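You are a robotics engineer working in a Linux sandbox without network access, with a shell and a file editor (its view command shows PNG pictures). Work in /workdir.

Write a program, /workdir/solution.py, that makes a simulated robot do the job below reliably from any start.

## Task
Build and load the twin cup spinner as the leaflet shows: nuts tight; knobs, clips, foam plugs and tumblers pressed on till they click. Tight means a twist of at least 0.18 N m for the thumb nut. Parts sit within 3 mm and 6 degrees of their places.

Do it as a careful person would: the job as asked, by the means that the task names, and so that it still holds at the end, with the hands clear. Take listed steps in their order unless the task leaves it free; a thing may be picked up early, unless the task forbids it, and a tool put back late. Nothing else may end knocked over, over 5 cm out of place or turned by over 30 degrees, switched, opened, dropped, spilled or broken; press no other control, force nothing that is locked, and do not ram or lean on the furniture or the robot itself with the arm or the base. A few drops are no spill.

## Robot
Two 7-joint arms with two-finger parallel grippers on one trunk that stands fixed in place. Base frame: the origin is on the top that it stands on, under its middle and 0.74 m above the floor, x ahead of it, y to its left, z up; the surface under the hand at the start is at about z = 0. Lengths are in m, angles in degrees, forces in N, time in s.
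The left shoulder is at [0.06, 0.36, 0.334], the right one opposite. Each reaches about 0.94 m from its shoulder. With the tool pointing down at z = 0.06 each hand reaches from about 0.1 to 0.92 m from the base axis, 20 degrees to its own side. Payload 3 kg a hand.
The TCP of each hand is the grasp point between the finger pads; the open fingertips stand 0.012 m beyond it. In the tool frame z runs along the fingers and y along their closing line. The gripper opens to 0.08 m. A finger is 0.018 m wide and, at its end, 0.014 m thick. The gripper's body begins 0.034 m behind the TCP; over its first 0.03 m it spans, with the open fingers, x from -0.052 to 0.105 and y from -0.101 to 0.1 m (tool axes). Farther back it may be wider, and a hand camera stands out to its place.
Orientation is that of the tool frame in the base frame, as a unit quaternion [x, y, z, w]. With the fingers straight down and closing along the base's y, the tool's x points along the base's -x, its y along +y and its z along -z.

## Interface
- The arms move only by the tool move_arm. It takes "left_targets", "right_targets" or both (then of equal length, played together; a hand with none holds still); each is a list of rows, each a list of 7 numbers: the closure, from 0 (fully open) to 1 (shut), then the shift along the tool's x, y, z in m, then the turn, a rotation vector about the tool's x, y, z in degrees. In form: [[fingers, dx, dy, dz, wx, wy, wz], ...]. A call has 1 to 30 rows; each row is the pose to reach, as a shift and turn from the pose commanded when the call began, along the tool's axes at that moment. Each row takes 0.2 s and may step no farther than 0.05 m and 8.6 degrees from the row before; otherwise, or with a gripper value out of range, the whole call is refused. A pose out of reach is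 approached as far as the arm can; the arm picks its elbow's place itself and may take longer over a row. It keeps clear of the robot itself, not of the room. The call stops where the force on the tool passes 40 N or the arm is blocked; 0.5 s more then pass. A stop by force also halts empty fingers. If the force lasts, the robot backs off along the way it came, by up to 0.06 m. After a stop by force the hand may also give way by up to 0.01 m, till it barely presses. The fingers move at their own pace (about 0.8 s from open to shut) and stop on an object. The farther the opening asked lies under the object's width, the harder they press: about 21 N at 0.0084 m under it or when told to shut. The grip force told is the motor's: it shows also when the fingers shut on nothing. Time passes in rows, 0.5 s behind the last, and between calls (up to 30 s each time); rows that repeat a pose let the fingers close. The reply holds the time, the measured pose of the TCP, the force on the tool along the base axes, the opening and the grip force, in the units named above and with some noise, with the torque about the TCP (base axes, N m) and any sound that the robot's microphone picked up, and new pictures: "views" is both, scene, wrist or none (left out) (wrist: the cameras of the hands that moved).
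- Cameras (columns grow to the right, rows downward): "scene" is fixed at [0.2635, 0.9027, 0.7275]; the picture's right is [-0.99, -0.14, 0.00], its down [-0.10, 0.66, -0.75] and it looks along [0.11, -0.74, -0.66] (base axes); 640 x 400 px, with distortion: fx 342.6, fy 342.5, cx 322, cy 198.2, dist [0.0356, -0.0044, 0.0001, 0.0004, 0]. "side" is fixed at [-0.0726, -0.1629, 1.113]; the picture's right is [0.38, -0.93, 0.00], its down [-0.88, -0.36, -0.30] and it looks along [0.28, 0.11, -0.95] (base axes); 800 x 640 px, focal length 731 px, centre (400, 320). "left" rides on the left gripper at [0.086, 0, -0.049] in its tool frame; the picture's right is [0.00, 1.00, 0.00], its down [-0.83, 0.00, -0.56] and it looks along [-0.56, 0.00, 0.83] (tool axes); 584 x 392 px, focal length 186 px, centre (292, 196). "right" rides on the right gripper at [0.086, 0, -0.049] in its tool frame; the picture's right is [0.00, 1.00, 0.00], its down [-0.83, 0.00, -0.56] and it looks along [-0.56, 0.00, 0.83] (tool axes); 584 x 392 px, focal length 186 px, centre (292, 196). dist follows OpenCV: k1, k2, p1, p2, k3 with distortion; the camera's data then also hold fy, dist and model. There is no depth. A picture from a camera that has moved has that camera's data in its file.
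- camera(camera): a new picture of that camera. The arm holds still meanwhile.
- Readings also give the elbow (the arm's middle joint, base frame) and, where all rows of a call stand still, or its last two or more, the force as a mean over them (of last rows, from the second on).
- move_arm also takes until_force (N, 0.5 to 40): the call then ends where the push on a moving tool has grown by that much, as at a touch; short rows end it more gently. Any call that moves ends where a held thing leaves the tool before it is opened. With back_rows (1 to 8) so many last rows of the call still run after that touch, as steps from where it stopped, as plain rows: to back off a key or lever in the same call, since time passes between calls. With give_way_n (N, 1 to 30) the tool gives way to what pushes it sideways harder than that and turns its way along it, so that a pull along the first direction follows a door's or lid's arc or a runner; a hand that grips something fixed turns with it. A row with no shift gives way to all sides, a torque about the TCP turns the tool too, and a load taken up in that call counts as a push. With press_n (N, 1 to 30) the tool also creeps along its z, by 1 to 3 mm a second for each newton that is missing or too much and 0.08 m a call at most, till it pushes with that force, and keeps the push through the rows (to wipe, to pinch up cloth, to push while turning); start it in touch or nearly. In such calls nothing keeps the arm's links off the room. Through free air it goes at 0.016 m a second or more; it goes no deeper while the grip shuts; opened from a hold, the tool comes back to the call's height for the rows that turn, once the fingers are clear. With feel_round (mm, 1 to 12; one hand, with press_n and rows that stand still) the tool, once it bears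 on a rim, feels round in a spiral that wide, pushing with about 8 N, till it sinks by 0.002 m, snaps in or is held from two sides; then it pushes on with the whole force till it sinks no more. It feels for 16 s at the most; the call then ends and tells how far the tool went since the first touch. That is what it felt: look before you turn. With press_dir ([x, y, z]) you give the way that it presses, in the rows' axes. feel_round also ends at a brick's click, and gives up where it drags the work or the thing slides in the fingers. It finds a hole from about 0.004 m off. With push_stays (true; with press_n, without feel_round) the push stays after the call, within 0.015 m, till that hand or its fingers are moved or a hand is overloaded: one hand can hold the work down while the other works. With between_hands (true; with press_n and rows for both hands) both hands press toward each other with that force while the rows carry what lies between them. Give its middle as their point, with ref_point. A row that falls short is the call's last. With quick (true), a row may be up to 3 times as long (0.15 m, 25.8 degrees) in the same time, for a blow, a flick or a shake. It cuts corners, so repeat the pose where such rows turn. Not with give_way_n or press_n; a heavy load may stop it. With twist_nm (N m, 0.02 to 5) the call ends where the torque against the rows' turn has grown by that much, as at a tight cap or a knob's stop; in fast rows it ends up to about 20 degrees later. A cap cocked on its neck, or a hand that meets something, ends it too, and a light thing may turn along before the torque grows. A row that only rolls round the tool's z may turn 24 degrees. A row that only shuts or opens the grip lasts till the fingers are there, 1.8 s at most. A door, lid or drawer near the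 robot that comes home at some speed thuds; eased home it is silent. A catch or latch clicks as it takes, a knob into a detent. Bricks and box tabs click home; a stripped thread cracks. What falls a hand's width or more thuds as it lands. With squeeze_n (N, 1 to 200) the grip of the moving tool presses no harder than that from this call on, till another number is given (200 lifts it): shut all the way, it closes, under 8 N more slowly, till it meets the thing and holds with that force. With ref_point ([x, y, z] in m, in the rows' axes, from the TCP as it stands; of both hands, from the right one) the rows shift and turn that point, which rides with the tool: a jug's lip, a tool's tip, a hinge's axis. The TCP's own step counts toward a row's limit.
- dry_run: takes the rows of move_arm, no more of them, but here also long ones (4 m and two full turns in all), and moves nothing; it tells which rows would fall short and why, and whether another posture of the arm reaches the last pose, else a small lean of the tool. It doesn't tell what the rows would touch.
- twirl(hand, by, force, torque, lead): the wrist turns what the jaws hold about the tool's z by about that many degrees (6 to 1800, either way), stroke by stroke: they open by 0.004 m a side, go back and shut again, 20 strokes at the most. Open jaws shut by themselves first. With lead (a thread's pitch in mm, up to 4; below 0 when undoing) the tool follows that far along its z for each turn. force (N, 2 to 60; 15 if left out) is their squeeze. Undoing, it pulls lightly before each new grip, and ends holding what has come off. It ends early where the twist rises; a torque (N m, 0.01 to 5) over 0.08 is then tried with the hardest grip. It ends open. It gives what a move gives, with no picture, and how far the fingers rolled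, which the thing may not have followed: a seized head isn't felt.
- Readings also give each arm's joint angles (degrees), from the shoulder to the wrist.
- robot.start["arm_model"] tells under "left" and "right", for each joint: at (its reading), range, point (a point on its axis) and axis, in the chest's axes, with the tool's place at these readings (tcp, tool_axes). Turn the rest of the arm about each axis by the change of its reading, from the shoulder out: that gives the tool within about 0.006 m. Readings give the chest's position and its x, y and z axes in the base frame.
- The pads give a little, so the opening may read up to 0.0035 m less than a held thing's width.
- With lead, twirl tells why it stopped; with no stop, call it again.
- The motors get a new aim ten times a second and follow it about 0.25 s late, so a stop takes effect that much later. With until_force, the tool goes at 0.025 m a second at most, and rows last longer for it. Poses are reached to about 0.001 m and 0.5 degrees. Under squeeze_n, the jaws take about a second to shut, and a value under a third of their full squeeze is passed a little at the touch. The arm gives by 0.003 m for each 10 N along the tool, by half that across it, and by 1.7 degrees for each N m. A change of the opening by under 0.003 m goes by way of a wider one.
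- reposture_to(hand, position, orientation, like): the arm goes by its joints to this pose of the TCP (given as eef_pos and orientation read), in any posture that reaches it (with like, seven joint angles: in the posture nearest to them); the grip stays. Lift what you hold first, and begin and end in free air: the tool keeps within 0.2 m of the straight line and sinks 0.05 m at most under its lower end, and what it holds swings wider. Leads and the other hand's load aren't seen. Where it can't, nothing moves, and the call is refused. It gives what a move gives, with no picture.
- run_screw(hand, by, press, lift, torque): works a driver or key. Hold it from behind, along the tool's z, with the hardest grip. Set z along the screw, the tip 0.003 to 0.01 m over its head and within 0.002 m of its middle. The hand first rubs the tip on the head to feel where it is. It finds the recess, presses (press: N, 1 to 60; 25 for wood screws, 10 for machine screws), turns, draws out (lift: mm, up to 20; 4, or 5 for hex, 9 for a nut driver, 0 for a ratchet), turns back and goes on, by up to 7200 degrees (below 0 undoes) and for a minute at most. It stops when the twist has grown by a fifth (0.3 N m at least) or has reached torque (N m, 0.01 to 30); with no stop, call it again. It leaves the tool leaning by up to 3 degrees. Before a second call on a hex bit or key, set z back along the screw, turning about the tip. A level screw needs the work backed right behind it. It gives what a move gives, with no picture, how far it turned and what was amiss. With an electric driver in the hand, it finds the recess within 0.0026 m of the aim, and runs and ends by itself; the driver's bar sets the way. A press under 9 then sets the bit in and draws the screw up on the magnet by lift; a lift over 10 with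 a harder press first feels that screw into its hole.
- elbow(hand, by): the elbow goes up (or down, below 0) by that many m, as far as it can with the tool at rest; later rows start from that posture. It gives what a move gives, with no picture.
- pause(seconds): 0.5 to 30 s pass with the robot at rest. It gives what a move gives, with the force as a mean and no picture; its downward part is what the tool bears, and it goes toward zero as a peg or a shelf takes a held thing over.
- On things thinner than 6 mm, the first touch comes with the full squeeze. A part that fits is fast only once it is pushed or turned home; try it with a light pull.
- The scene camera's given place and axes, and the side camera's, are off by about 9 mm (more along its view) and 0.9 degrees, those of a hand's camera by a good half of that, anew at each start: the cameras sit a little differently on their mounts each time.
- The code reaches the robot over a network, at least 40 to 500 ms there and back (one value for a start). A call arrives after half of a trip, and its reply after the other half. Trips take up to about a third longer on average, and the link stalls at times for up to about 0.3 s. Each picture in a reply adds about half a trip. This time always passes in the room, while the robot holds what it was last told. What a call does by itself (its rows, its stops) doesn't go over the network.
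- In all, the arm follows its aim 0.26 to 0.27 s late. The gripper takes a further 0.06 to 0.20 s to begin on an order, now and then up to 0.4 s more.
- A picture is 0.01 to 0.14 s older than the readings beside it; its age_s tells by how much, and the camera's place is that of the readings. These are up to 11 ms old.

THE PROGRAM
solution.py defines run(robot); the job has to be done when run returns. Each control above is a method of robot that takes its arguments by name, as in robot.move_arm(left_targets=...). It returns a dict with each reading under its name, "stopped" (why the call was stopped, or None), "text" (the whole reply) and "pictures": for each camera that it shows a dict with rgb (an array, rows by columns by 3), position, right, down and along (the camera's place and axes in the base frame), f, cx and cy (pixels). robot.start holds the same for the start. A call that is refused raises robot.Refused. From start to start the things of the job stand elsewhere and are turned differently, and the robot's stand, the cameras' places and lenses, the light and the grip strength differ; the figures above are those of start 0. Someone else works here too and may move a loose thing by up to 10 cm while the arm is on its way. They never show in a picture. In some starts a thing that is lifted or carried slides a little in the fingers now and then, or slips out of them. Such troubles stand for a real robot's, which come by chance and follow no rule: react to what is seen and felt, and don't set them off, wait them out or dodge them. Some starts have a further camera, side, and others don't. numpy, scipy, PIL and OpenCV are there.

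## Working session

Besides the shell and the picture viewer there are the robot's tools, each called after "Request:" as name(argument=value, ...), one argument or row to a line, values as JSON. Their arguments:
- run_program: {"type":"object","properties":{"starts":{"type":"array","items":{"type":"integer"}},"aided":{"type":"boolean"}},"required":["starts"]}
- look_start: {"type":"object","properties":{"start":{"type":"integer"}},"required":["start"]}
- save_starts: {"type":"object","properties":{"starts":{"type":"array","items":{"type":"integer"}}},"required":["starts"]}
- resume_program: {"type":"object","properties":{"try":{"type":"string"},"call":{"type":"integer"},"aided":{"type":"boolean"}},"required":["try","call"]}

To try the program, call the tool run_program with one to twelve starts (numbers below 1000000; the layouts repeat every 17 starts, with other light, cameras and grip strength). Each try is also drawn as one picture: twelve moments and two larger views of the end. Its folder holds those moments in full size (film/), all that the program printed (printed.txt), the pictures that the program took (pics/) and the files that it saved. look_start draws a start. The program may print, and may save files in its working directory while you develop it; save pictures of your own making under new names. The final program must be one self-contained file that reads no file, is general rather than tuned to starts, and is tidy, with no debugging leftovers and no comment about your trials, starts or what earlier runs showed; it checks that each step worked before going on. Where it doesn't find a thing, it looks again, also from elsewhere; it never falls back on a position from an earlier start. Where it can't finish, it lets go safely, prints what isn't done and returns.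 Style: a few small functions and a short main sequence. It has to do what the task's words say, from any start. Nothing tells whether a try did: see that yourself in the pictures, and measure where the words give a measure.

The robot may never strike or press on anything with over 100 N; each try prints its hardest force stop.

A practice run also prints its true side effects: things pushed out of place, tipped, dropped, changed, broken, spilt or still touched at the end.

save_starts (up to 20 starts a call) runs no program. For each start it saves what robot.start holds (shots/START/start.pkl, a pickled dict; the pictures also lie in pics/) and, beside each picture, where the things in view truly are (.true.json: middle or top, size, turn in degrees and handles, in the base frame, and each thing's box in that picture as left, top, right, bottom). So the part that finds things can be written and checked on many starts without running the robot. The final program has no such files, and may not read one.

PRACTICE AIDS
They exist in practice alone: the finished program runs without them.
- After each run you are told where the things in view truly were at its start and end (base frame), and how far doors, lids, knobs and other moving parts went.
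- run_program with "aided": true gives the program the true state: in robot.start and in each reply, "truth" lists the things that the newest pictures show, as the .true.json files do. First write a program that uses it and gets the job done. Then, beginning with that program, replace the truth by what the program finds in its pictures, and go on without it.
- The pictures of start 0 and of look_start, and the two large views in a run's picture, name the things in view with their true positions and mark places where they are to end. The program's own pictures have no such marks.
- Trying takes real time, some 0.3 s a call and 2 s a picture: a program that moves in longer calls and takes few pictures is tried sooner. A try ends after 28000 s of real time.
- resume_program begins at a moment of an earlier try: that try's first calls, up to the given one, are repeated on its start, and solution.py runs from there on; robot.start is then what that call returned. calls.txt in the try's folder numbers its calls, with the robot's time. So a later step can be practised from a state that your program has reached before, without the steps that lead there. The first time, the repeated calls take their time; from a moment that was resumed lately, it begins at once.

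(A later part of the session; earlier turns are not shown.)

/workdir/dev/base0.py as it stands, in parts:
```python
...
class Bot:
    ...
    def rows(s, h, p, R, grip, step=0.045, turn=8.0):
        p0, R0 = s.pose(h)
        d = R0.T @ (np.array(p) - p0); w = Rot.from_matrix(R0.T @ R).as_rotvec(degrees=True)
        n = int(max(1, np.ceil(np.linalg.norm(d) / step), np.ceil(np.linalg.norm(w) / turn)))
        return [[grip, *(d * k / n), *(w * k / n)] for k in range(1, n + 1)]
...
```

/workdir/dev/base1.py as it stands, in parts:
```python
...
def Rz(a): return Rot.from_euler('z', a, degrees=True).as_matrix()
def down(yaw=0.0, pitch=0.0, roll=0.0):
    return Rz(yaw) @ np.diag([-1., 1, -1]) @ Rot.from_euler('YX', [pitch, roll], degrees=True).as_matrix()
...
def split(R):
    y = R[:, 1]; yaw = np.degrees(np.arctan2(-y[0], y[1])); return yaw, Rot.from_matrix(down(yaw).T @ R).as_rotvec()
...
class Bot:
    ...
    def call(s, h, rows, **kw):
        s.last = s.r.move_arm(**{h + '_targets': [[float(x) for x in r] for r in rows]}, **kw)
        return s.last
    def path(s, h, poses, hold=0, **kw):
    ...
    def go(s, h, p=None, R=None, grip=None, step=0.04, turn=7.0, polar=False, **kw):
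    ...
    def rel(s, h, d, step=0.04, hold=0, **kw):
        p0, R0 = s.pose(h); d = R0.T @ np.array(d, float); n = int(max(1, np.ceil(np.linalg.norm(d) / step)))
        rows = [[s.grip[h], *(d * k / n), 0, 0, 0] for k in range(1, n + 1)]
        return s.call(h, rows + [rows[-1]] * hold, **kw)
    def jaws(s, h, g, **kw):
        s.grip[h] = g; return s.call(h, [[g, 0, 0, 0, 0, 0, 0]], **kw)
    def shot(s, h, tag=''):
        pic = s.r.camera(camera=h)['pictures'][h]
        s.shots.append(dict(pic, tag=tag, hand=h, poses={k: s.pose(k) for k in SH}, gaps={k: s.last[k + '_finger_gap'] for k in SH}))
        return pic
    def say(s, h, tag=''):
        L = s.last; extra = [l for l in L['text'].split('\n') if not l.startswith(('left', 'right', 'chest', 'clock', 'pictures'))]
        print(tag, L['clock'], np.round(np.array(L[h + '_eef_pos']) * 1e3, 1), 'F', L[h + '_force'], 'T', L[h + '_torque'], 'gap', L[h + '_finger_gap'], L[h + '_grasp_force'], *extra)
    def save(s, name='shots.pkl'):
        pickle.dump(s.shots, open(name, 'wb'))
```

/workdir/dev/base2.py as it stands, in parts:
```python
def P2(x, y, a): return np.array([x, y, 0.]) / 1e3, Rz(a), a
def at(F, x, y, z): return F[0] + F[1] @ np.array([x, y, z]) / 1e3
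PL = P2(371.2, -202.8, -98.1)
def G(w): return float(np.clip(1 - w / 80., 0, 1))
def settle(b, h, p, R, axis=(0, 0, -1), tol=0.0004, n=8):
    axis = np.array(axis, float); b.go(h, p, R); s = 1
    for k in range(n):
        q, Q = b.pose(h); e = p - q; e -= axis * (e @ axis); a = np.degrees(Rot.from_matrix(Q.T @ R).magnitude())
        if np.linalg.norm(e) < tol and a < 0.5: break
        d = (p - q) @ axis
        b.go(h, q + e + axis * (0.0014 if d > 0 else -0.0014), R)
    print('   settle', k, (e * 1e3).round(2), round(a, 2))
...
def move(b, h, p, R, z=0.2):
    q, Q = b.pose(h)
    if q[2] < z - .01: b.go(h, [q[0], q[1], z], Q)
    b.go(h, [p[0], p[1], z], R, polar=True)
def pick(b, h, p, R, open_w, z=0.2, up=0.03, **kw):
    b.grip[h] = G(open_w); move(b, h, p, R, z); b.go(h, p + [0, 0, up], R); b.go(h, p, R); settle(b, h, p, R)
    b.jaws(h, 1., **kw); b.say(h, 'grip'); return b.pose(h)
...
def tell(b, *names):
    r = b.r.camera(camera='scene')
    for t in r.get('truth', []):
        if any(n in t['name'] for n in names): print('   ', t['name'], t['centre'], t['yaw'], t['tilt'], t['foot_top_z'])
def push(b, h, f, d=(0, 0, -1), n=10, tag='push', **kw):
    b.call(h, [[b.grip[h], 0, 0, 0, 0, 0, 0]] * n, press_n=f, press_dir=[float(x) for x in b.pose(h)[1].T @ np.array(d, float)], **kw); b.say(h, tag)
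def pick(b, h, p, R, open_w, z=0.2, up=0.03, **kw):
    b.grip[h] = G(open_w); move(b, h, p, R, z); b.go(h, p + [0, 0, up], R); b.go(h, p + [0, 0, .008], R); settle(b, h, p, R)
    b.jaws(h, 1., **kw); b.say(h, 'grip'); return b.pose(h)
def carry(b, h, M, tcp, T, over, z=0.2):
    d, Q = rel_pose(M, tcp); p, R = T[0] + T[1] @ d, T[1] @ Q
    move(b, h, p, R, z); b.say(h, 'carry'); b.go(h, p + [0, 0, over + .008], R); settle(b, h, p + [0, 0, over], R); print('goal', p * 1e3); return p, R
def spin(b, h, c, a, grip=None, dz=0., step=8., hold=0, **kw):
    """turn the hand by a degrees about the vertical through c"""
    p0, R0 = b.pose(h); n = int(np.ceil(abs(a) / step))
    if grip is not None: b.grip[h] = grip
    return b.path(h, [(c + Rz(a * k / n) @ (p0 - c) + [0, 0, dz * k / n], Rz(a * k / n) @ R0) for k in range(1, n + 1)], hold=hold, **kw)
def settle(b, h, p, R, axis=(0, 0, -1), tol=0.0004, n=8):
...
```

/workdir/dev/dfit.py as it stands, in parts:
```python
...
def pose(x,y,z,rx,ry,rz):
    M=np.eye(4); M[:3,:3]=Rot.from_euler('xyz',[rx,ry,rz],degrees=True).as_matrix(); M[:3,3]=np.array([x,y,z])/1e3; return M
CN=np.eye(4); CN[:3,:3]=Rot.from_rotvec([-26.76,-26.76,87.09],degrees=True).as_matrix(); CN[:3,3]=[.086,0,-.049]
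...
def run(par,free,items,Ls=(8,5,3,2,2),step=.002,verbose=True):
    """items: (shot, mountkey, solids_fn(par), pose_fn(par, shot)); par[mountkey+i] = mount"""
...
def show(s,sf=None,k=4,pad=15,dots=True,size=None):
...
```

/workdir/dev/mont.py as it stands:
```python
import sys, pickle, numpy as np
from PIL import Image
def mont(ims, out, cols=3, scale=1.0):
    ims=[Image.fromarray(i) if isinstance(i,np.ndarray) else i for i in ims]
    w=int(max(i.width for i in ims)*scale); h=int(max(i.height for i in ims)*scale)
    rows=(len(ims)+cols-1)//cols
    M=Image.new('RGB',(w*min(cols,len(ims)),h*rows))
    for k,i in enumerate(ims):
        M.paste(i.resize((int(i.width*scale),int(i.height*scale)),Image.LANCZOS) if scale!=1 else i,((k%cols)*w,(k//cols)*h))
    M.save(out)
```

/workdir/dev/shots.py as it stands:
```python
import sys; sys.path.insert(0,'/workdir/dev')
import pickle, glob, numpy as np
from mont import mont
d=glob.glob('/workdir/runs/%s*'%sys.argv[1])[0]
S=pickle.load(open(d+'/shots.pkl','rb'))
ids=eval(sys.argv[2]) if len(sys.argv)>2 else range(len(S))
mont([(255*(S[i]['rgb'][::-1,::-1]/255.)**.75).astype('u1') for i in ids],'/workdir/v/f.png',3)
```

```bash
cd /workdir; head -5 runs/013_start3/printed.txt; cat > /tmp/a.py <<'E'
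import sys; sys.path.insert(0,'dev')
import pickle, numpy as np, cv2
from dfit import *
from m_parts import *
from mont import mont
S=pickle.load(open('runs/013_start3/shots.pkl','rb'))
for s in S:
    p,R=s['poses'][s['hand']]; s['position']=p+R@CN[:3,3]; s['gap']=27
par=pickle.load(open('dev/par3r.pkl','rb')); par.update(nr0=9.5,nh0=6,nr=12.8,nh=18.5,nb=3.3)
mR=[par['R%d'%i] for i in range(6)]
ims=[]
for s,z in zip(S,(0,23,16.7,16.5,16,15)):
    par['nx'],par['ny']=s['poses']['right'][0][:2]*1e3; par['nz']=z
    par=run(par,['nx','ny','nz'],[(s,'R',nut,lambda p,s:pose(p['nx'],p['ny'],p['nz'],0,0,0))],Ls=(4,3,2,2))
    print(s['poses']['right'][0]*1e3)
    ims.append(show(s,size=500,pad=30))
mont(ims,'v/f.png',3)
E
python3 /tmp/a.py
```

```text
   settle [[-0.2, -0.8, 0.1], [0.1, 0.4, -0.7], [-0.3, 0.5, 0.8], [-0.5, -0.6, -0.1], [-0.4, -0.4, 1.0], [0.6, 0.7, -0.4], [0.5, 0.8, 0.5], [-0.2, -1.0, -0.7]] 0.44
grip 140.7 [366.4 201.5  16.6] F [-0.6, -0.7, 0.1] T [-0.02, 0.01, -0.01] gap 0.0253 30.3
carry 144.2 [342.7 -26.4 198.9] F [0.0, 0.5, -0.4] T [-0.04, 0.03, -0.02] gap 0.0253 30.0
   settle [[0.8, 0.8, 2.0], [-1.3, 0.6, 0.5], [0.4, -1.2, -0.4], [0.5, 0.1, 2.1], [-0.0, -0.8, 1.2], [0.3, 0.5, -0.8], [-0.0, 0.1, 0.3]] 0.06
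goal [336.06276255 -26.83770328  26.6       ]
n 61 med 0.344 nx=365.95 ny=201.40 nz=1.01
[366.4 201.5  16.6]
n 61 med 0.42 nx=335.65 ny=-27.06 nz=24.45
[336.1 -26.9  39.3]
n 66 med 0.488 nx=335.12 ny=-26.60 nz=18.81
[335.7 -26.4  33.3]
n 65 med 0.326 nx=334.84 ny=-25.96 nz=18.25
[335.3 -26.3  33.1]
n 60 med 0.278 nx=332.85 ny=-28.79 nz=20.02
[334.  -27.7  31.5]
n 60 med 0.336 nx=334.74 ny=-25.82 nz=16.78
[334.4 -27.1  28.7]
```

View /workdir/v/f.png

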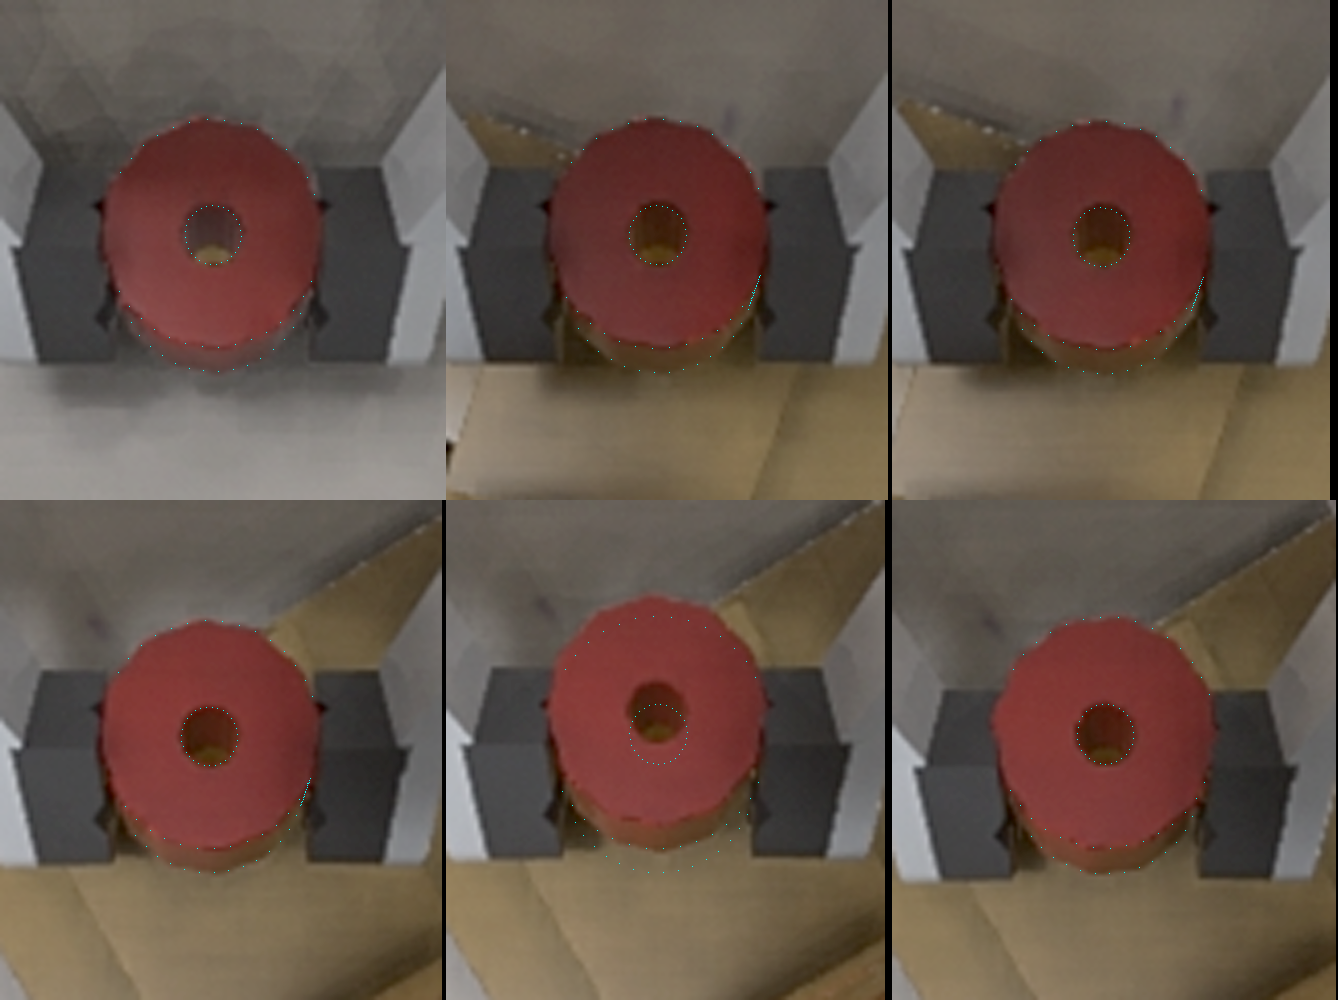

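```bash
cd /workdir; cat >> dev/base2.py <<'E'
def stroke(b, h, p, Ra, ang, **kw):
    """open, go to (p, Ra), shut, turn by -ang about the vertical through p"""
    p0, R0 = b.pose(h); rows = [[G(34), 0, 0, 0, 0, 0, 0]]
    def row(g, q, R): return [g, *(R0.T @ (q - p0)), *Rot.from_matrix(R0.T @ R).as_rotvec(degrees=True)]
    w = Rot.from_matrix(R0.T @ Ra).as_rotvec(); n = int(np.ceil(np.degrees(np.linalg.norm(w)) / 8.2 + .01))
    rows += [row(G(34), p0 + (p - p0) * k / n, R0 @ Rot.from_rotvec(w * k / n).as_matrix()) for k in range(1, n + 1)]
    rows += [row(1, p, Ra)]; n = int(np.ceil(ang / 8.2))
    rows += [row(1, p, Rz(-ang * k / n) @ Ra) for k in range(1, n + 1)]
    b.grip[h] = 1.; b.call(h, rows + [rows[-1]] * 2, **kw)
E
cat dev/base1.py dev/base2.py > solution.py; cat >> solution.py <<'E'

def run(robot):
    b = Bot(robot)
    h = 'right'
    p = np.array([.3352, -.0264, .030]); Ra = down(81.9 + 50, 40)
    for k in range(45):
        stroke(b, h, p, Ra, 70, twist_nm=0.25); b.say(h, '%d yaw %.1f' % (k, split(b.pose(h)[1])[0]))
        p[2] = max(.026, p[2] - .001 * 70 / 360)
        if k % 10 == 9: b.shot(h, 'nut')
        if b.last['stopped'] and b.last[h + '_torque'][2] > .15: break
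    b.shot(h, 'nut')
    for k in range(3):
        spin(b, h, b.pose(h)[0], -2, hold=3); b.say(h, 'more yaw %.1f' % split(b.pose(h)[1])[0])
    b.save()
E
```

```text
(no output)
```

Request:
resume_program(
  try="013_start3",
  call=206,
)

```text
start 3: the program ran to its end; ended at 448 s after 44 calls; force stops 0; side effects: twin nut1 is still touched; picture: runs/014_start3/film.png
truly, at the start (base frame, m): spinner base plate middle [0.371, -0.203, 0.01], turned -98.0 degrees; support bridge middle [0.277, 0.191, 0.021], turned -91.0 degrees; spinner motor middle [0.185, 0.054, 0.048], turned -109.0 degrees; bearing saddle middle [0.45, 0.175, 0.015], turned -90.0 degrees; drip tray middle [0.262, -0.502, 0.008], turned -96.0 degrees; pink collar arm middle [0.478, -0.553, 0.027], turned 159.0 degrees; spinner motor middle [0.329, 0.082, 0.048], turned -91.0 degrees; bearing saddle middle [0.56, 0.145, 0.015], turned -79.0 degrees; drip tray middle [0.356, -0.533, 0.008], turned -94.0 degrees; green collar arm middle [0.532, -0.573, 0.027], turned -21.0 degrees; speed knob middle [0.422, 0.027, 0.009], turned -87.0 degrees; keeper clip middle [0.478, 0.044, 0.027], turned -84.0 degrees; pink foam plug middle [0.208, -0.621, 0.064], turned -111.0 degrees; black skinny tumbler middle [0.318, -0.725, 0.065], turned -101.0 degrees; speed knob middle [0.413, 0.068, 0.009], turned -106.0 degrees; keeper clip middle [0.475, 0.094, 0.027], turned -84.0 degrees
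truly, at the end (base frame, m): spinner base plate middle [0.37, -0.202, 0.01], turned -98.0 degrees; support bridge middle [0.372, -0.187, 0.028], turned -98.0 degrees; spinner motor middle [0.328, -0.071, 0.055], turned -97.0 degrees; bearing saddle middle [0.45, 0.175, 0.015], turned -90.0 degrees; drip tray middle [0.262, -0.502, 0.008], turned -96.0 degrees; pink collar arm middle [0.478, -0.553, 0.027], turned 159.0 degrees; spinner motor middle [0.447, -0.087, 0.055], turned -98.0 degrees; bearing saddle middle [0.56, 0.145, 0.015], turned -79.0 degrees; drip tray middle [0.356, -0.533, 0.008], turned -94.0 degrees; green collar arm middle [0.532, -0.573, 0.027], turned -21.0 degrees; speed knob middle [0.422, 0.027, 0.009], turned -87.0 degrees; keeper clip middle [0.478, 0.044, 0.027], turned -84.0 degrees; pink foam plug middle [0.208, -0.621, 0.064], turned -111.0 degrees; black skinny tumbler middle [0.318, -0.725, 0.065], turned -101.0 degrees; speed knob middle [0.413, 0.068, 0.009], turned -106.0 degrees; keeper clip middle [0.475, 0.094, 0.027], turned -84.0 degrees
anded pose is now the measured one
26 yaw 127.9 406.3 [335.8 -26.3  26.3] F [1.0, 2.3, -0.2] T [0.02, 0.0, -0.37] gap 0.025 30.0 stopped in row 6 (right hand): the torque grew by the amount asked; the commanded pose is now the measured one
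27 yaw 129.9 408.5 [335.7 -26.5  26.2] F [-1.6, 1.3, 0.9] T [0.06, -0.09, -0.01] gap 0.0251 29.7 stopped in row 5 (right hand): the torque grew by the amount asked; the commanded pose is now the measured one
28 yaw 130.1 410.6 [335.4 -26.3  26.1] F [0.9, 1.5, -0.1] T [0.09, -0.13, -0.06] gap 0.0251 30.4 stopped in row 5 (right hand): the torque grew by the amount asked; the commanded pose is now the measured one
29 yaw 116.8 412.9 [334.2 -24.5  26.6] F [0.2, -1.4, 1.6] T [0.02, -0.06, 0.13] gap 0.0244 30.0 stopped in row 7 (right hand): the torque grew by the amount asked; the commanded pose is now the measured one
30 yaw 79.7 417.2 [334.8 -23.6  26.5] F [0.0, -1.7, 0.0] T [0.05, 0.04, -0.01] gap 0.0244 29.8 stopped in row 13 (right hand): the torque grew by the amount asked; the commanded pose is now the measured one
31 yaw 81.8 422.5 [334.6 -24.4  26.3] F [1.4, 1.6, -1.2] T [-0.08, 0.09, -0.28] gap 0.0245 29.7 stopped in row 16 (right hand): the torque grew by the amount asked; the commanded pose is now the measured one
32 yaw 130.5 426.4 [335.3 -26.8  26.3] F [-0.1, 1.6, -0.1] T [-0.01, -0.11, -0.03] gap 0.0251 29.5 stopped in row 11 (right hand): the torque grew by the amount asked; the commanded pose is now the measured one
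33 yaw 113.0 428.8 [334.9 -27.4  27. ] F [-1.5, -2.9, -0.2] T [-0.15, -0.08, -0.01] gap 0.0248 30.0 stopped in row 7 (right hand): the torque grew by the amount asked; the commanded pose is now the measured one
34 yaw 81.9 433.5 [334.7 -23.3  26.2] F [0.0, 2.1, -0.1] T [-0.18, -0.2, 0.14] gap 0.0246 29.9 stopped in row 13 (right hand): the torque grew by the amount asked; the commanded pose is now the measured one
35 yaw 61.9 438.9 [333.6 -26.9  26.7] F [-2.4, 1.2, 1.4] T [-0.09, -0.05, 0.2] gap 0.0253 29.8
36 yaw 115.6 443.2 [336.  -29.4  26.3] F [0.0, 1.8, 1.8] T [-0.1, 0.0, 0.47] gap 0.0244 30.2 stopped in row 15 (right hand): the torque grew by the amount asked; the commanded pose is now the measured one
more yaw 113.4 444.7 [335.8 -29.5  26.3] F [0.8, 2.6, -0.3] T [-0.03, -0.31, 0.36] gap 0.0246 30.1
more yaw 111.8 446.1 [335.8 -29.7  26.3] F [-4.5, 0.5, 1.3] T [0.03, 0.25, 0.19] gap 0.0247 30.1
more yaw 109.6 447.5 [336.  -30.1  26.4] F [-3.3, 0.5, 0.0] T [0.04, -0.33, 0.3] gap 0.0248 30.1
```

```bash
cd /workdir; cut -c1-200 runs/014_start3/printed.txt
```

```text
0 yaw 61.7 248.2 [335.1 -26.9  30.5] F [-4.1, -4.7, 3.1] T [0.07, -0.08, 0.04] gap 0.0243 29.3
1 yaw 61.7 254.7 [335.5 -26.1  28.9] F [-1.7, -1.9, -1.3] T [0.03, -0.01, 0.0] gap 0.0246 30.0
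2 yaw 62.2 260.6 [335.5 -25.9  30.4] F [-4.2, -1.3, 2.1] T [0.08, -0.03, -0.02] gap 0.0246 29.9
3 yaw 61.9 267.2 [335.4 -26.3  29.7] F [-3.7, -0.6, 4.1] T [0.04, -0.01, -0.02] gap 0.0247 30.3
4 yaw 61.7 273.8 [335.4 -26.2  29.2] F [-4.2, -0.3, -0.2] T [0.05, -0.05, 0.0] gap 0.0248 29.9
5 yaw 62.0 280.4 [335.3 -26.1  29.3] F [-3.1, 1.4, 0.3] T [0.01, -0.02, -0.01] gap 0.0249 30.1
6 yaw 61.9 286.4 [334.4 -26.7  28.3] F [-3.4, -2.0, 0.9] T [0.07, -0.04, 0.04] gap 0.0249 30.1
7 yaw 62.4 292.8 [334.6 -26.4  28.6] F [-6.1, -2.0, 4.3] T [0.06, 0.02, 0.04] gap 0.025 29.9
8 yaw 61.5 299.2 [333.8 -27.4  28.9] F [-7.8, -4.0, 1.1] T [-0.17, -0.14, 0.03] gap 0.0248 30.2
9 yaw 62.1 305.7 [334.1 -27.9  27. ] F [-8.8, -5.5, -1.4] T [0.02, -0.11, 0.02] gap 0.0254 30.0
10 yaw 61.9 312.4 [336.4 -27.   27.6] F [-10.8, -6.7, -0.4] T [-0.15, -0.03, 0.03] gap 0.0245 30.1
11 yaw 61.6 318.8 [337.9 -24.3  28.7] F [-1.5, -2.6, 0.1] T [-0.02, 0.0, 0.01] gap 0.0244 29.4
12 yaw 61.9 324.6 [336.6 -24.9  27.8] F [2.8, 5.4, 0.2] T [-0.09, -0.07, 0.01] gap 0.0245 29.8
13 yaw 61.9 330.8 [335.  -25.6  28.5] F [4.2, 2.6, -0.1] T [0.01, 0.01, 0.04] gap 0.0245 29.6
14 yaw 61.9 337.2 [333.9 -27.5  27.6] F [-2.6, -2.4, 1.3] T [0.0, -0.08, -0.02] gap 0.0245 29.9
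15 yaw 62.0 343.0 [333.9 -27.2  26.3] F [-5.2, -4.9, 3.3] T [0.06, -0.07, 0.0] gap 0.0245 29.8
16 yaw 62.4 349.4 [333.9 -26.9  26.4] F [-10.0, -4.2, 5.6] T [0.06, -0.06, 0.04] gap 0.0247 29.9
17 yaw 61.7 355.8 [334.1 -27.3  26.3] F [-14.0, -4.2, 1.6] T [0.12, -0.09, 0.05] gap 0.0255 30.8
18 yaw 61.9 362.6 [334.7 -26.4  27.5] F [-12.9, -5.8, 2.3] T [-0.02, -0.03, 0.01] gap 0.0246 30.0
19 yaw 62.0 368.8 [335.8 -26.6  26.3] F [-12.5, -4.9, 2.0] T [-0.05, 0.15, 0.02] gap 0.0246 30.0
20 yaw 61.6 375.8 [336.1 -25.7  26.1] F [-5.0, -2.0, 0.2] T [-0.06, 0.15, 0.02] gap 0.0247 29.8
21 yaw 62.1 381.9 [336.3 -25.5  26.1] F [-6.7, -3.5, 7.0] T [-0.12, 0.04, 0.04] gap 0.0247 30.2
22 yaw 61.7 387.7 [336.6 -25.2  26.3] F [-1.4, -0.5, 0.6] T [-0.03, 0.0, 0.0] gap 0.0247 30.2
23 yaw 85.3 392.8 [336.3 -25.2  27.6] F [-0.9, 1.2, 0.0] T [-0.09, -0.32, 0.13] gap 0.0242 30.5 stopped in row 19 (right hand): the torque grew by the amount asked; the commanded pose is now the measu
24 yaw 62.2 398.6 [335.1 -26.1  26.2] F [2.3, -1.6, 3.4] T [0.03, 0.14, 0.25] gap 0.0252 30.2
25 yaw 118.0 403.7 [334.9 -24.2  26.1] F [-0.1, 1.6, -0.3] T [0.02, -0.15, -0.32] gap 0.0242 29.9 stopped in row 14 (right hand): the torque grew by the amount asked; the commanded pose is now the mea
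26 yaw 127.9 406.3 [335.8 -26.3  26.3] F [1.0, 2.3, -0.2] T [0.02, 0.0, -0.37] gap 0.025 30.0 stopped in row 6 (right hand): the torque grew by the amount asked; the commanded pose is now the measured
27 yaw 129.9 408.5 [335.7 -26.5  26.2] F [-1.6, 1.3, 0.9] T [0.06, -0.09, -0.01] gap 0.0251 29.7 stopped in row 5 (right hand): the torque grew by the amount asked; the commanded pose is now the measu
28 yaw 130.1 410.6 [335.4 -26.3  26.1] F [0.9, 1.5, -0.1] T [0.09, -0.13, -0.06] gap 0.0251 30.4 stopped in row 5 (right hand): the torque grew by the amount asked; the commanded pose is now the measu
29 yaw 116.8 412.9 [334.2 -24.5  26.6] F [0.2, -1.4, 1.6] T [0.02, -0.06, 0.13] gap 0.0244 30.0 stopped in row 7 (right hand): the torque grew by the amount asked; the commanded pose is now the measur
30 yaw 79.7 417.2 [334.8 -23.6  26.5] F [0.0, -1.7, 0.0] T [0.05, 0.04, -0.01] gap 0.0244 29.8 stopped in row 13 (right hand): the torque grew by the amount asked; the commanded pose is now the measur
31 yaw 81.8 422.5 [334.6 -24.4  26.3] F [1.4, 1.6, -1.2] T [-0.08, 0.09, -0.28] gap 0.0245 29.7 stopped in row 16 (right hand): the torque grew by the amount asked; the commanded pose is now the measu
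32 yaw 130.5 426.4 [335.3 -26.8  26.3] F [-0.1, 1.6, -0.1] T [-0.01, -0.11, -0.03] gap 0.0251 29.5 stopped in row 11 (right hand): the torque grew by the amount asked; the commanded pose is now the me
33 yaw 113.0 428.8 [334.9 -27.4  27. ] F [-1.5, -2.9, -0.2] T [-0.15, -0.08, -0.01] gap 0.0248 30.0 stopped in row 7 (right hand): the torque grew by the amount asked; the commanded pose is now the me
34 yaw 81.9 433.5 [334.7 -23.3  26.2] F [0.0, 2.1, -0.1] T [-0.18, -0.2, 0.14] gap 0.0246 29.9 stopped in row 13 (right hand): the torque grew by the amount asked; the commanded pose is now the measur
35 yaw 61.9 438.9 [333.6 -26.9  26.7] F [-2.4, 1.2, 1.4] T [-0.09, -0.05, 0.2] gap 0.0253 29.8
36 yaw 115.6 443.2 [336.  -29.4  26.3] F [0.0, 1.8, 1.8] T [-0.1, 0.0, 0.47] gap 0.0244 30.2 stopped in row 15 (right hand): the torque grew by the amount asked; the commanded pose is now the measured
more yaw 113.4 444.7 [335.8 -29.5  26.3] F [0.8, 2.6, -0.3] T [-0.03, -0.31, 0.36] gap 0.0246 30.1
more yaw 111.8 446.1 [335.8 -29.7  26.3] F [-4.5, 0.5, 1.3] T [0.03, 0.25, 0.19] gap 0.0247 30.1
more yaw 109.6 447.5 [336.  -30.1  26.4] F [-3.3, 0.5, 0.0] T [0.04, -0.33, 0.3] gap 0.0248 30.1
```

```bash
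cd /workdir
cat dev/base1.py dev/base2.py > solution.py; cat >> solution.py <<'E'

def run(robot):
    t0 = time.time()
    b = Bot(robot); PL = P2(370.3, -202.2, -98.0)
    h = 'right'
    b.jaws(h, G(40)); b.rel(h, [0, 0.03, .05]); move(b, h, [0.3, -0.5], down(0), 0.25)
    h = 'left'
    M = P2(412.6, 67.6, 0)
    tcp = pick(b, h, at(M, 0, 0, 21), down(0), 29, up=0.05); b.shot(h, 'knob')
    carry(b, h, M, tcp, (at(PL, -110, -60, 93), Rz(-30)), .013); b.shot(h, 'knob')
    for f in (3, 6, 10, 15, 20): push(b, h, f, n=8)
    b.shot(h, 'knob'); b.jaws(h, G(40)); b.say(h, 'open'); b.rel(h, [0, 0, .04]); b.shot(h, 'knob'); tell(b, 'knob')
    M = P2(449.8, 175.4, -89.6)
    tcp = pick(b, h, at(M, 0, 0, 24), down(M[2], 25), 50, up=0.04); b.shot(h, 'saddle')
    carry(b, h, M, tcp, (at(PL, -15, -60, 42), PL[1]), .010); b.shot(h, 'saddle')
    for f in (3, 8): push(b, h, f, n=8)
    b.jaws(h, G(50)); b.say(h, 'open'); b.rel(h, [0, 0, .04]); b.shot(h, 'saddle'); tell(b, 'saddle')
    move(b, h, [0.35, 0.4], down(0), 0.25)
    h = 'right'
    M = P2(355.5, -533.2, -93.6)
    tcp = pick(b, h, at(M, 0, 0, 19), down(M[2], 0), 70, z=.22, up=0.04); b.shot(h, 'tray')
    b.save(); print(time.time() - t0)
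E
```

```text
(no output)
```

Request:
resume_program(
  try="014_start3",
  call=250,
  aided=true,
)

```text
start 3: the program ran to its end; ended at 540 s after 74 calls; force stops 0; side effects: twin tray1 is still touched; picture: runs/015_start3/film.png
truly, at the start (base frame, m): spinner base plate middle [0.371, -0.203, 0.01], turned -98.0 degrees; support bridge middle [0.277, 0.191, 0.021], turned -91.0 degrees; spinner motor middle [0.185, 0.054, 0.048], turned -109.0 degrees; bearing saddle middle [0.45, 0.175, 0.015], turned -90.0 degrees; drip tray middle [0.262, -0.502, 0.008], turned -96.0 degrees; pink collar arm middle [0.478, -0.553, 0.027], turned 159.0 degrees; spinner motor middle [0.329, 0.082, 0.048], turned -91.0 degrees; bearing saddle middle [0.56, 0.145, 0.015], turned -79.0 degrees; drip tray middle [0.356, -0.533, 0.008], turned -94.0 degrees; green collar arm middle [0.532, -0.573, 0.027], turned -21.0 degrees; speed knob middle [0.422, 0.027, 0.009], turned -87.0 degrees; keeper clip middle [0.478, 0.044, 0.027], turned -84.0 degrees; pink foam plug middle [0.208, -0.621, 0.064], turned -111.0 degrees; black skinny tumbler middle [0.318, -0.725, 0.065], turned -101.0 degrees; speed knob middle [0.413, 0.068, 0.009], turned -106.0 degrees; keeper clip middle [0.475, 0.094, 0.027], turned -84.0 degrees
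truly, at the end (base frame, m): spinner base plate middle [0.372, -0.204, 0.01], turned -98.0 degrees; support bridge middle [0.374, -0.189, 0.028], turned -98.0 degrees; spinner motor middle [0.331, -0.073, 0.055], turned -98.0 degrees; bearing saddle middle [0.314, -0.18, 0.056], turned -98.0 degrees; drip tray middle [0.262, -0.502, 0.008], turned -96.0 degrees; pink collar arm middle [0.478, -0.553, 0.027], turned 159.0 degrees; spinner motor middle [0.45, -0.09, 0.055], turned -98.0 degrees; bearing saddle middle [0.56, 0.145, 0.015], turned -79.0 degrees; drip tray middle [0.356, -0.533, 0.008], turned -94.0 degrees; green collar arm middle [0.532, -0.573, 0.027], turned -21.0 degrees; speed knob middle [0.422, 0.027, 0.009], turned -87.0 degrees; keeper clip middle [0.478, 0.044, 0.027], turned -84.0 degrees; pink foam plug middle [0.208, -0.621, 0.064], turned -111.0 degrees; black skinny tumbler middle [0.318, -0.725, 0.065], turned -101.0 degrees; speed knob middle [0.329, -0.086, 0.102], turned -136.0 degrees; keeper clip middle [0.475, 0.092, 0.027], turned -83.0 degrees
   settle [[0.8, 1.2, -0.7], [0.4, -0.7, 1.2], [-0.8, -0.3, -0.8], [-0.5, -0.2, 0.6], [0.1, -0.2, -0.5]] 0.28
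grip 470.8 [412.9  67.5  21.7] F [0.4, 0.5, -0.5] T [0.0, -0.02, -0.02] gap 0.0204 29.9
carry 474.3 [325.6 -84.3 202.3] F [0.0, 0.7, -0.1] T [0.0, 0.02, -0.03] gap 0.0204 30.3
   settle [[-1.0, 0.0, 0.0], [-1.2, -0.2, -1.8], [0.2, 0.5, -0.7], [0.0, -0.5, 0.1], [-0.5, -0.6, -1.0], [-0.3, -0.5, -0.2], [0.8, 0.1, 2.3], [0.7, 0.0, 0.9]] 0.31
goal [326.4027646  -85.15672892 114.7       ]
push 484.5 [327.4 -85.3 123.5] F [0.9, -0.8, 2.6] T [0.02, -0.01, 0.02] gap 0.0204 29.8
push 486.7 [327.7 -85.5 122.7] F [1.9, -2.9, 7.1] T [-0.1, -0.05, 0.02] gap 0.0204 30.1
push 488.9 [328.1 -85.9 114.9] F [3.1, -3.3, 9.8] T [0.01, -0.06, 0.01] gap 0.0204 29.4 heard: snap
push 491.0 [328.2 -86.  114.9] F [2.7, -2.2, 16.2] T [-0.02, -0.01, 0.02] gap 0.0204 30.2
push 493.2 [328.5 -86.1 114.3] F [1.3, -1.3, 18.5] T [-0.04, 0.0, 0.0] gap 0.0204 29.9
open 494.7 [328.4 -86.  114.2] F [0.1, -0.1, -0.2] T [0.0, -0.03, 0.01] gap 0.0402 0.1
    speed knob [0.422, 0.027, 0.009] -87.0 0 [0.0, 0.018]
    speed knob [0.329, -0.086, 0.102] -136.0 0 [0.093, 0.111]
   settle [[-0.4, -0.9, -1.4], [0.7, -0.6, -0.1], [0.1, 0.6, 1.1], [0.7, -0.8, 0.4], [-0.3, 0.4, -1.9], [0.7, -0.7, -0.8], [0.0, 0.6, 0.2], [1.1, 0.2, -0.8]] 0.35
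grip 509.7 [450.  175.9  23.7] F [-0.1, 0.3, 0.3] T [-0.01, -0.01, 0.04] gap 0.0356 30.3
carry 514.6 [ 316.2 -181.9  202.3] F [-0.1, 0.3, -0.3] T [-0.01, 0.04, 0.01] gap 0.0356 29.4
   settle [[0.9, 0.3, 1.3], [-0.5, 0.8, -0.2], [1.4, 0.1, 2.2], [0.2, 0.2, 1.1]] 0.29
goal [ 313.24240837 -178.53017335   65.7       ]
push 521.1 [ 313.7 -179.2   71.6] F [1.7, -0.1, 2.9] T [-0.01, -0.07, 0.02] gap 0.0356 30.1
push 523.3 [ 314.1 -179.3   64.6] F [1.7, 1.8, 9.0] T [0.01, -0.14, 0.05] gap 0.0356 30.1
open 524.7 [ 314.  -179.3   64.6] F [0.5, -1.4, -0.1] T [-0.02, 0.01, -0.01] gap 0.0505 0.1
    bearing saddle [0.314, -0.18, 0.056] -98.0 0 [0.041, 0.071]
    bearing saddle [0.56, 0.145, 0.015] -79.0 0 [0.0, 0.03]
   settle [[-0.2, 0.2, 0.3]] 0.37
grip 539.7 [ 355.6 -533.4   18.7] F [-0.8, -0.4, 0.9] T [-0.04, 0.03, 0.04] gap 0.0533 30.0
75.2691080570221
```

```bash
cd /workdir; cut -c1-200 runs/015_start3/printed.txt; python3 dev/shots.py 015
```

```text
   settle [[0.8, 1.2, -0.7], [0.4, -0.7, 1.2], [-0.8, -0.3, -0.8], [-0.5, -0.2, 0.6], [0.1, -0.2, -0.5]] 0.28
grip 470.8 [412.9  67.5  21.7] F [0.4, 0.5, -0.5] T [0.0, -0.02, -0.02] gap 0.0204 29.9
carry 474.3 [325.6 -84.3 202.3] F [0.0, 0.7, -0.1] T [0.0, 0.02, -0.03] gap 0.0204 30.3
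   settle [[-1.0, 0.0, 0.0], [-1.2, -0.2, -1.8], [0.2, 0.5, -0.7], [0.0, -0.5, 0.1], [-0.5, -0.6, -1.0], [-0.3, -0.5, -0.2], [0.8, 0.1, 2.3], [0.7, 0.0, 0.9]] 0.31
goal [326.4027646  -85.15672892 114.7       ]
push 484.5 [327.4 -85.3 123.5] F [0.9, -0.8, 2.6] T [0.02, -0.01, 0.02] gap 0.0204 29.8
push 486.7 [327.7 -85.5 122.7] F [1.9, -2.9, 7.1] T [-0.1, -0.05, 0.02] gap 0.0204 30.1
push 488.9 [328.1 -85.9 114.9] F [3.1, -3.3, 9.8] T [0.01, -0.06, 0.01] gap 0.0204 29.4 heard: snap
push 491.0 [328.2 -86.  114.9] F [2.7, -2.2, 16.2] T [-0.02, -0.01, 0.02] gap 0.0204 30.2
push 493.2 [328.5 -86.1 114.3] F [1.3, -1.3, 18.5] T [-0.04, 0.0, 0.0] gap 0.0204 29.9
open 494.7 [328.4 -86.  114.2] F [0.1, -0.1, -0.2] T [0.0, -0.03, 0.01] gap 0.0402 0.1
    speed knob [0.422, 0.027, 0.009] -87.0 0 [0.0, 0.018]
    speed knob [0.329, -0.086, 0.102] -136.0 0 [0.093, 0.111]
   settle [[-0.4, -0.9, -1.4], [0.7, -0.6, -0.1], [0.1, 0.6, 1.1], [0.7, -0.8, 0.4], [-0.3, 0.4, -1.9], [0.7, -0.7, -0.8], [0.0, 0.6, 0.2], [1.1, 0.2, -0.8]] 0.35
grip 509.7 [450.  175.9  23.7] F [-0.1, 0.3, 0.3] T [-0.01, -0.01, 0.04] gap 0.0356 30.3
carry 514.6 [ 316.2 -181.9  202.3] F [-0.1, 0.3, -0.3] T [-0.01, 0.04, 0.01] gap 0.0356 29.4
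   settle [[0.9, 0.3, 1.3], [-0.5, 0.8, -0.2], [1.4, 0.1, 2.2], [0.2, 0.2, 1.1]] 0.29
goal [ 313.24240837 -178.53017335   65.7       ]
push 521.1 [ 313.7 -179.2   71.6] F [1.7, -0.1, 2.9] T [-0.01, -0.07, 0.02] gap 0.0356 30.1
push 523.3 [ 314.1 -179.3   64.6] F [1.7, 1.8, 9.0] T [0.01, -0.14, 0.05] gap 0.0356 30.1
open 524.7 [ 314.  -179.3   64.6] F [0.5, -1.4, -0.1] T [-0.02, 0.01, -0.01] gap 0.0505 0.1
    bearing saddle [0.314, -0.18, 0.056] -98.0 0 [0.041, 0.071]
    bearing saddle [0.56, 0.145, 0.015] -79.0 0 [0.0, 0.03]
   settle [[-0.2, 0.2, 0.3]] 0.37
grip 539.7 [ 355.6 -533.4   18.7] F [-0.8, -0.4, 0.9] T [-0.04, 0.03, 0.04] gap 0.0533 30.0
75.2691080570221
```

View /workdir/v/f.png

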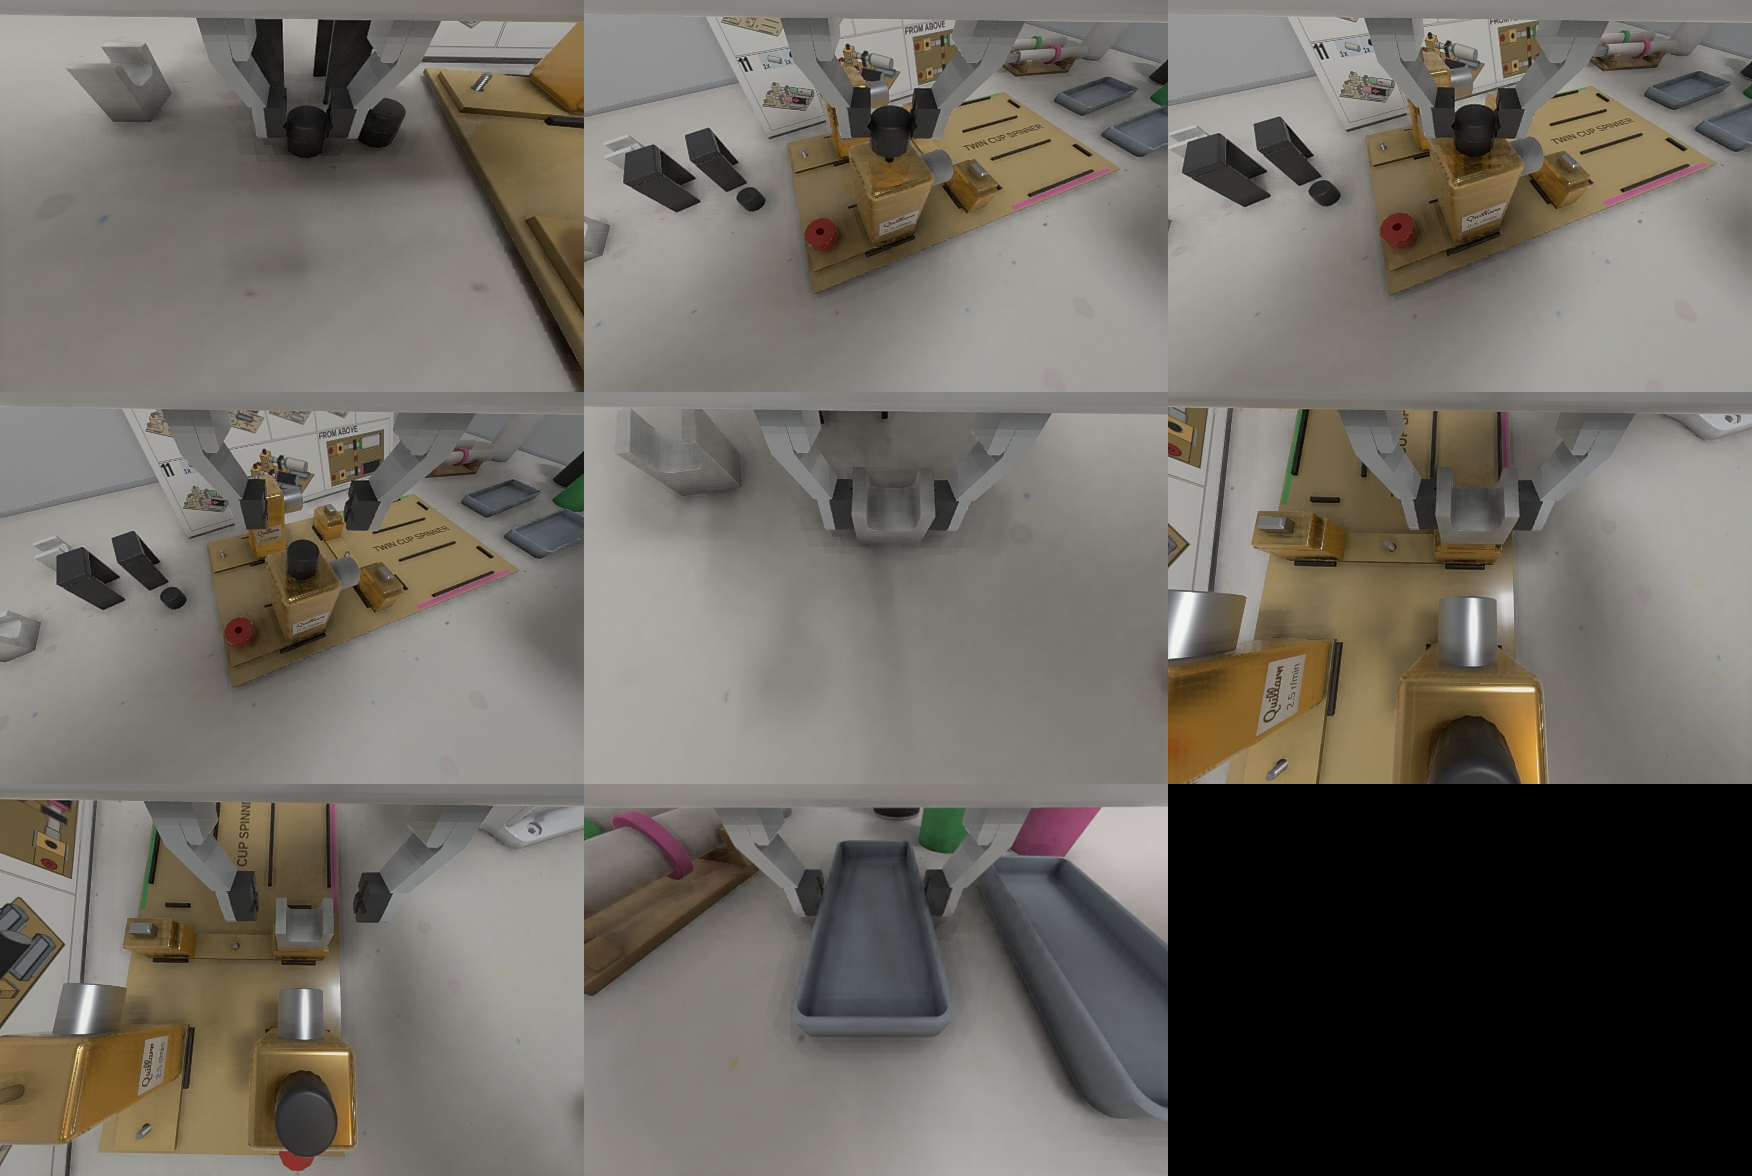

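```bash
cd /workdir
cat dev/base1.py dev/base2.py > solution.py; cat >> solution.py <<'E'

def run(robot):
    b = Bot(robot); PL = P2(372.0, -203.8, -98.1)
    h = 'right'
    M = P2(355.5, -533.2, -93.6); tcp = b.pose(h)
    b.rel(h, [0, 0, .16]); b.go(h, [.37, -.42, .2], down(0))
    carry(b, h, M, tcp, (at(PL, 100, -60, 7), Rz(81.9)), .008); b.shot(h, 'tray')
    for f in (3, 8): push(b, h, f, n=8)
    b.jaws(h, G(70)); b.say(h, 'open'); b.rel(h, [0, 0, .1]); b.shot(h, 'tray'); tell(b, 'tray')
    M = P2(477.7, -553.2, -110.5)
    b.go(h, [.4, -.42, .2], down(0))
    tcp = pick(b, h, at(M, 0, 0, 29), down(M[2], 0), 36, z=.2, up=0.04); b.shot(h, 'arm')
    b.jaws(h, G(36)); b.rel(h, [0, 0, .04])
    tcp = pick(b, h, at(M, 29, 0, 31), down(M[2], 25), 36, z=.08, up=0.02); b.shot(h, 'arm')
    p, R = carry(b, h, M, tcp, (at(PL, 1 + 26, -60, 68.5 - 27), PL[1]), .02); b.shot(h, 'arm')
    settle(b, h, p, R); b.say(h, 'low'); b.shot(h, 'arm')
    for f in (3, 6, 10): push(b, h, f, -PL[1][:, 0], n=12)
    b.shot(h, 'arm'); b.jaws(h, G(40)); b.say(h, 'open'); b.rel(h, [0, 0, .06]); b.shot(h, 'arm'); tell(b, 'collar', 'plate')
    move(b, h, [0.3, -0.5], down(0), 0.25)
    h = 'left'
    M = P2(474.5, 92, -83.5)
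    tcp = pick(b, h, at(M, 0, 0, 45), down(M[2], 0), 60, up=0.04); b.shot(h, 'clip')
    carry(b, h, M, tcp, (at(PL, -15, -60, 35), PL[1]), .055); b.shot(h, 'clip')
    push(b, h, 2, n=25)
    for f in (5, 8, 12, 16, 20): push(b, h, f, n=8)
    b.shot(h, 'clip'); b.jaws(h, G(60)); b.say(h, 'open'); b.rel(h, [0, 0, .05]); b.shot(h, 'clip'); tell(b, 'clip')
    b.save()
E
sed -i 's/down(M\[2\], 0), 60, up=0.04); b.shot(h, .clip.)/down(M[2], 22), 60, up=0.04); b.shot(h, "clip")/' solution.py; tail -8 solution.py; tail -1 runs/015_start3/calls.txt
```

```text
    h = 'left'
    M = P2(474.5, 92, -83.5)
    tcp = pick(b, h, at(M, 0, 0, 45), down(M[2], 22), 60, up=0.04); b.shot(h, "clip")
    carry(b, h, M, tcp, (at(PL, -15, -60, 35), PL[1]), .055); b.shot(h, 'clip')
    push(b, h, 2, n=25)
    for f in (5, 8, 12, 16, 20): push(b, h, f, n=8)
    b.shot(h, 'clip'); b.jaws(h, G(60)); b.say(h, 'open'); b.rel(h, [0, 0, .05]); b.shot(h, 'clip'); tell(b, 'clip')
    b.save()
324 539.7 s camera
```

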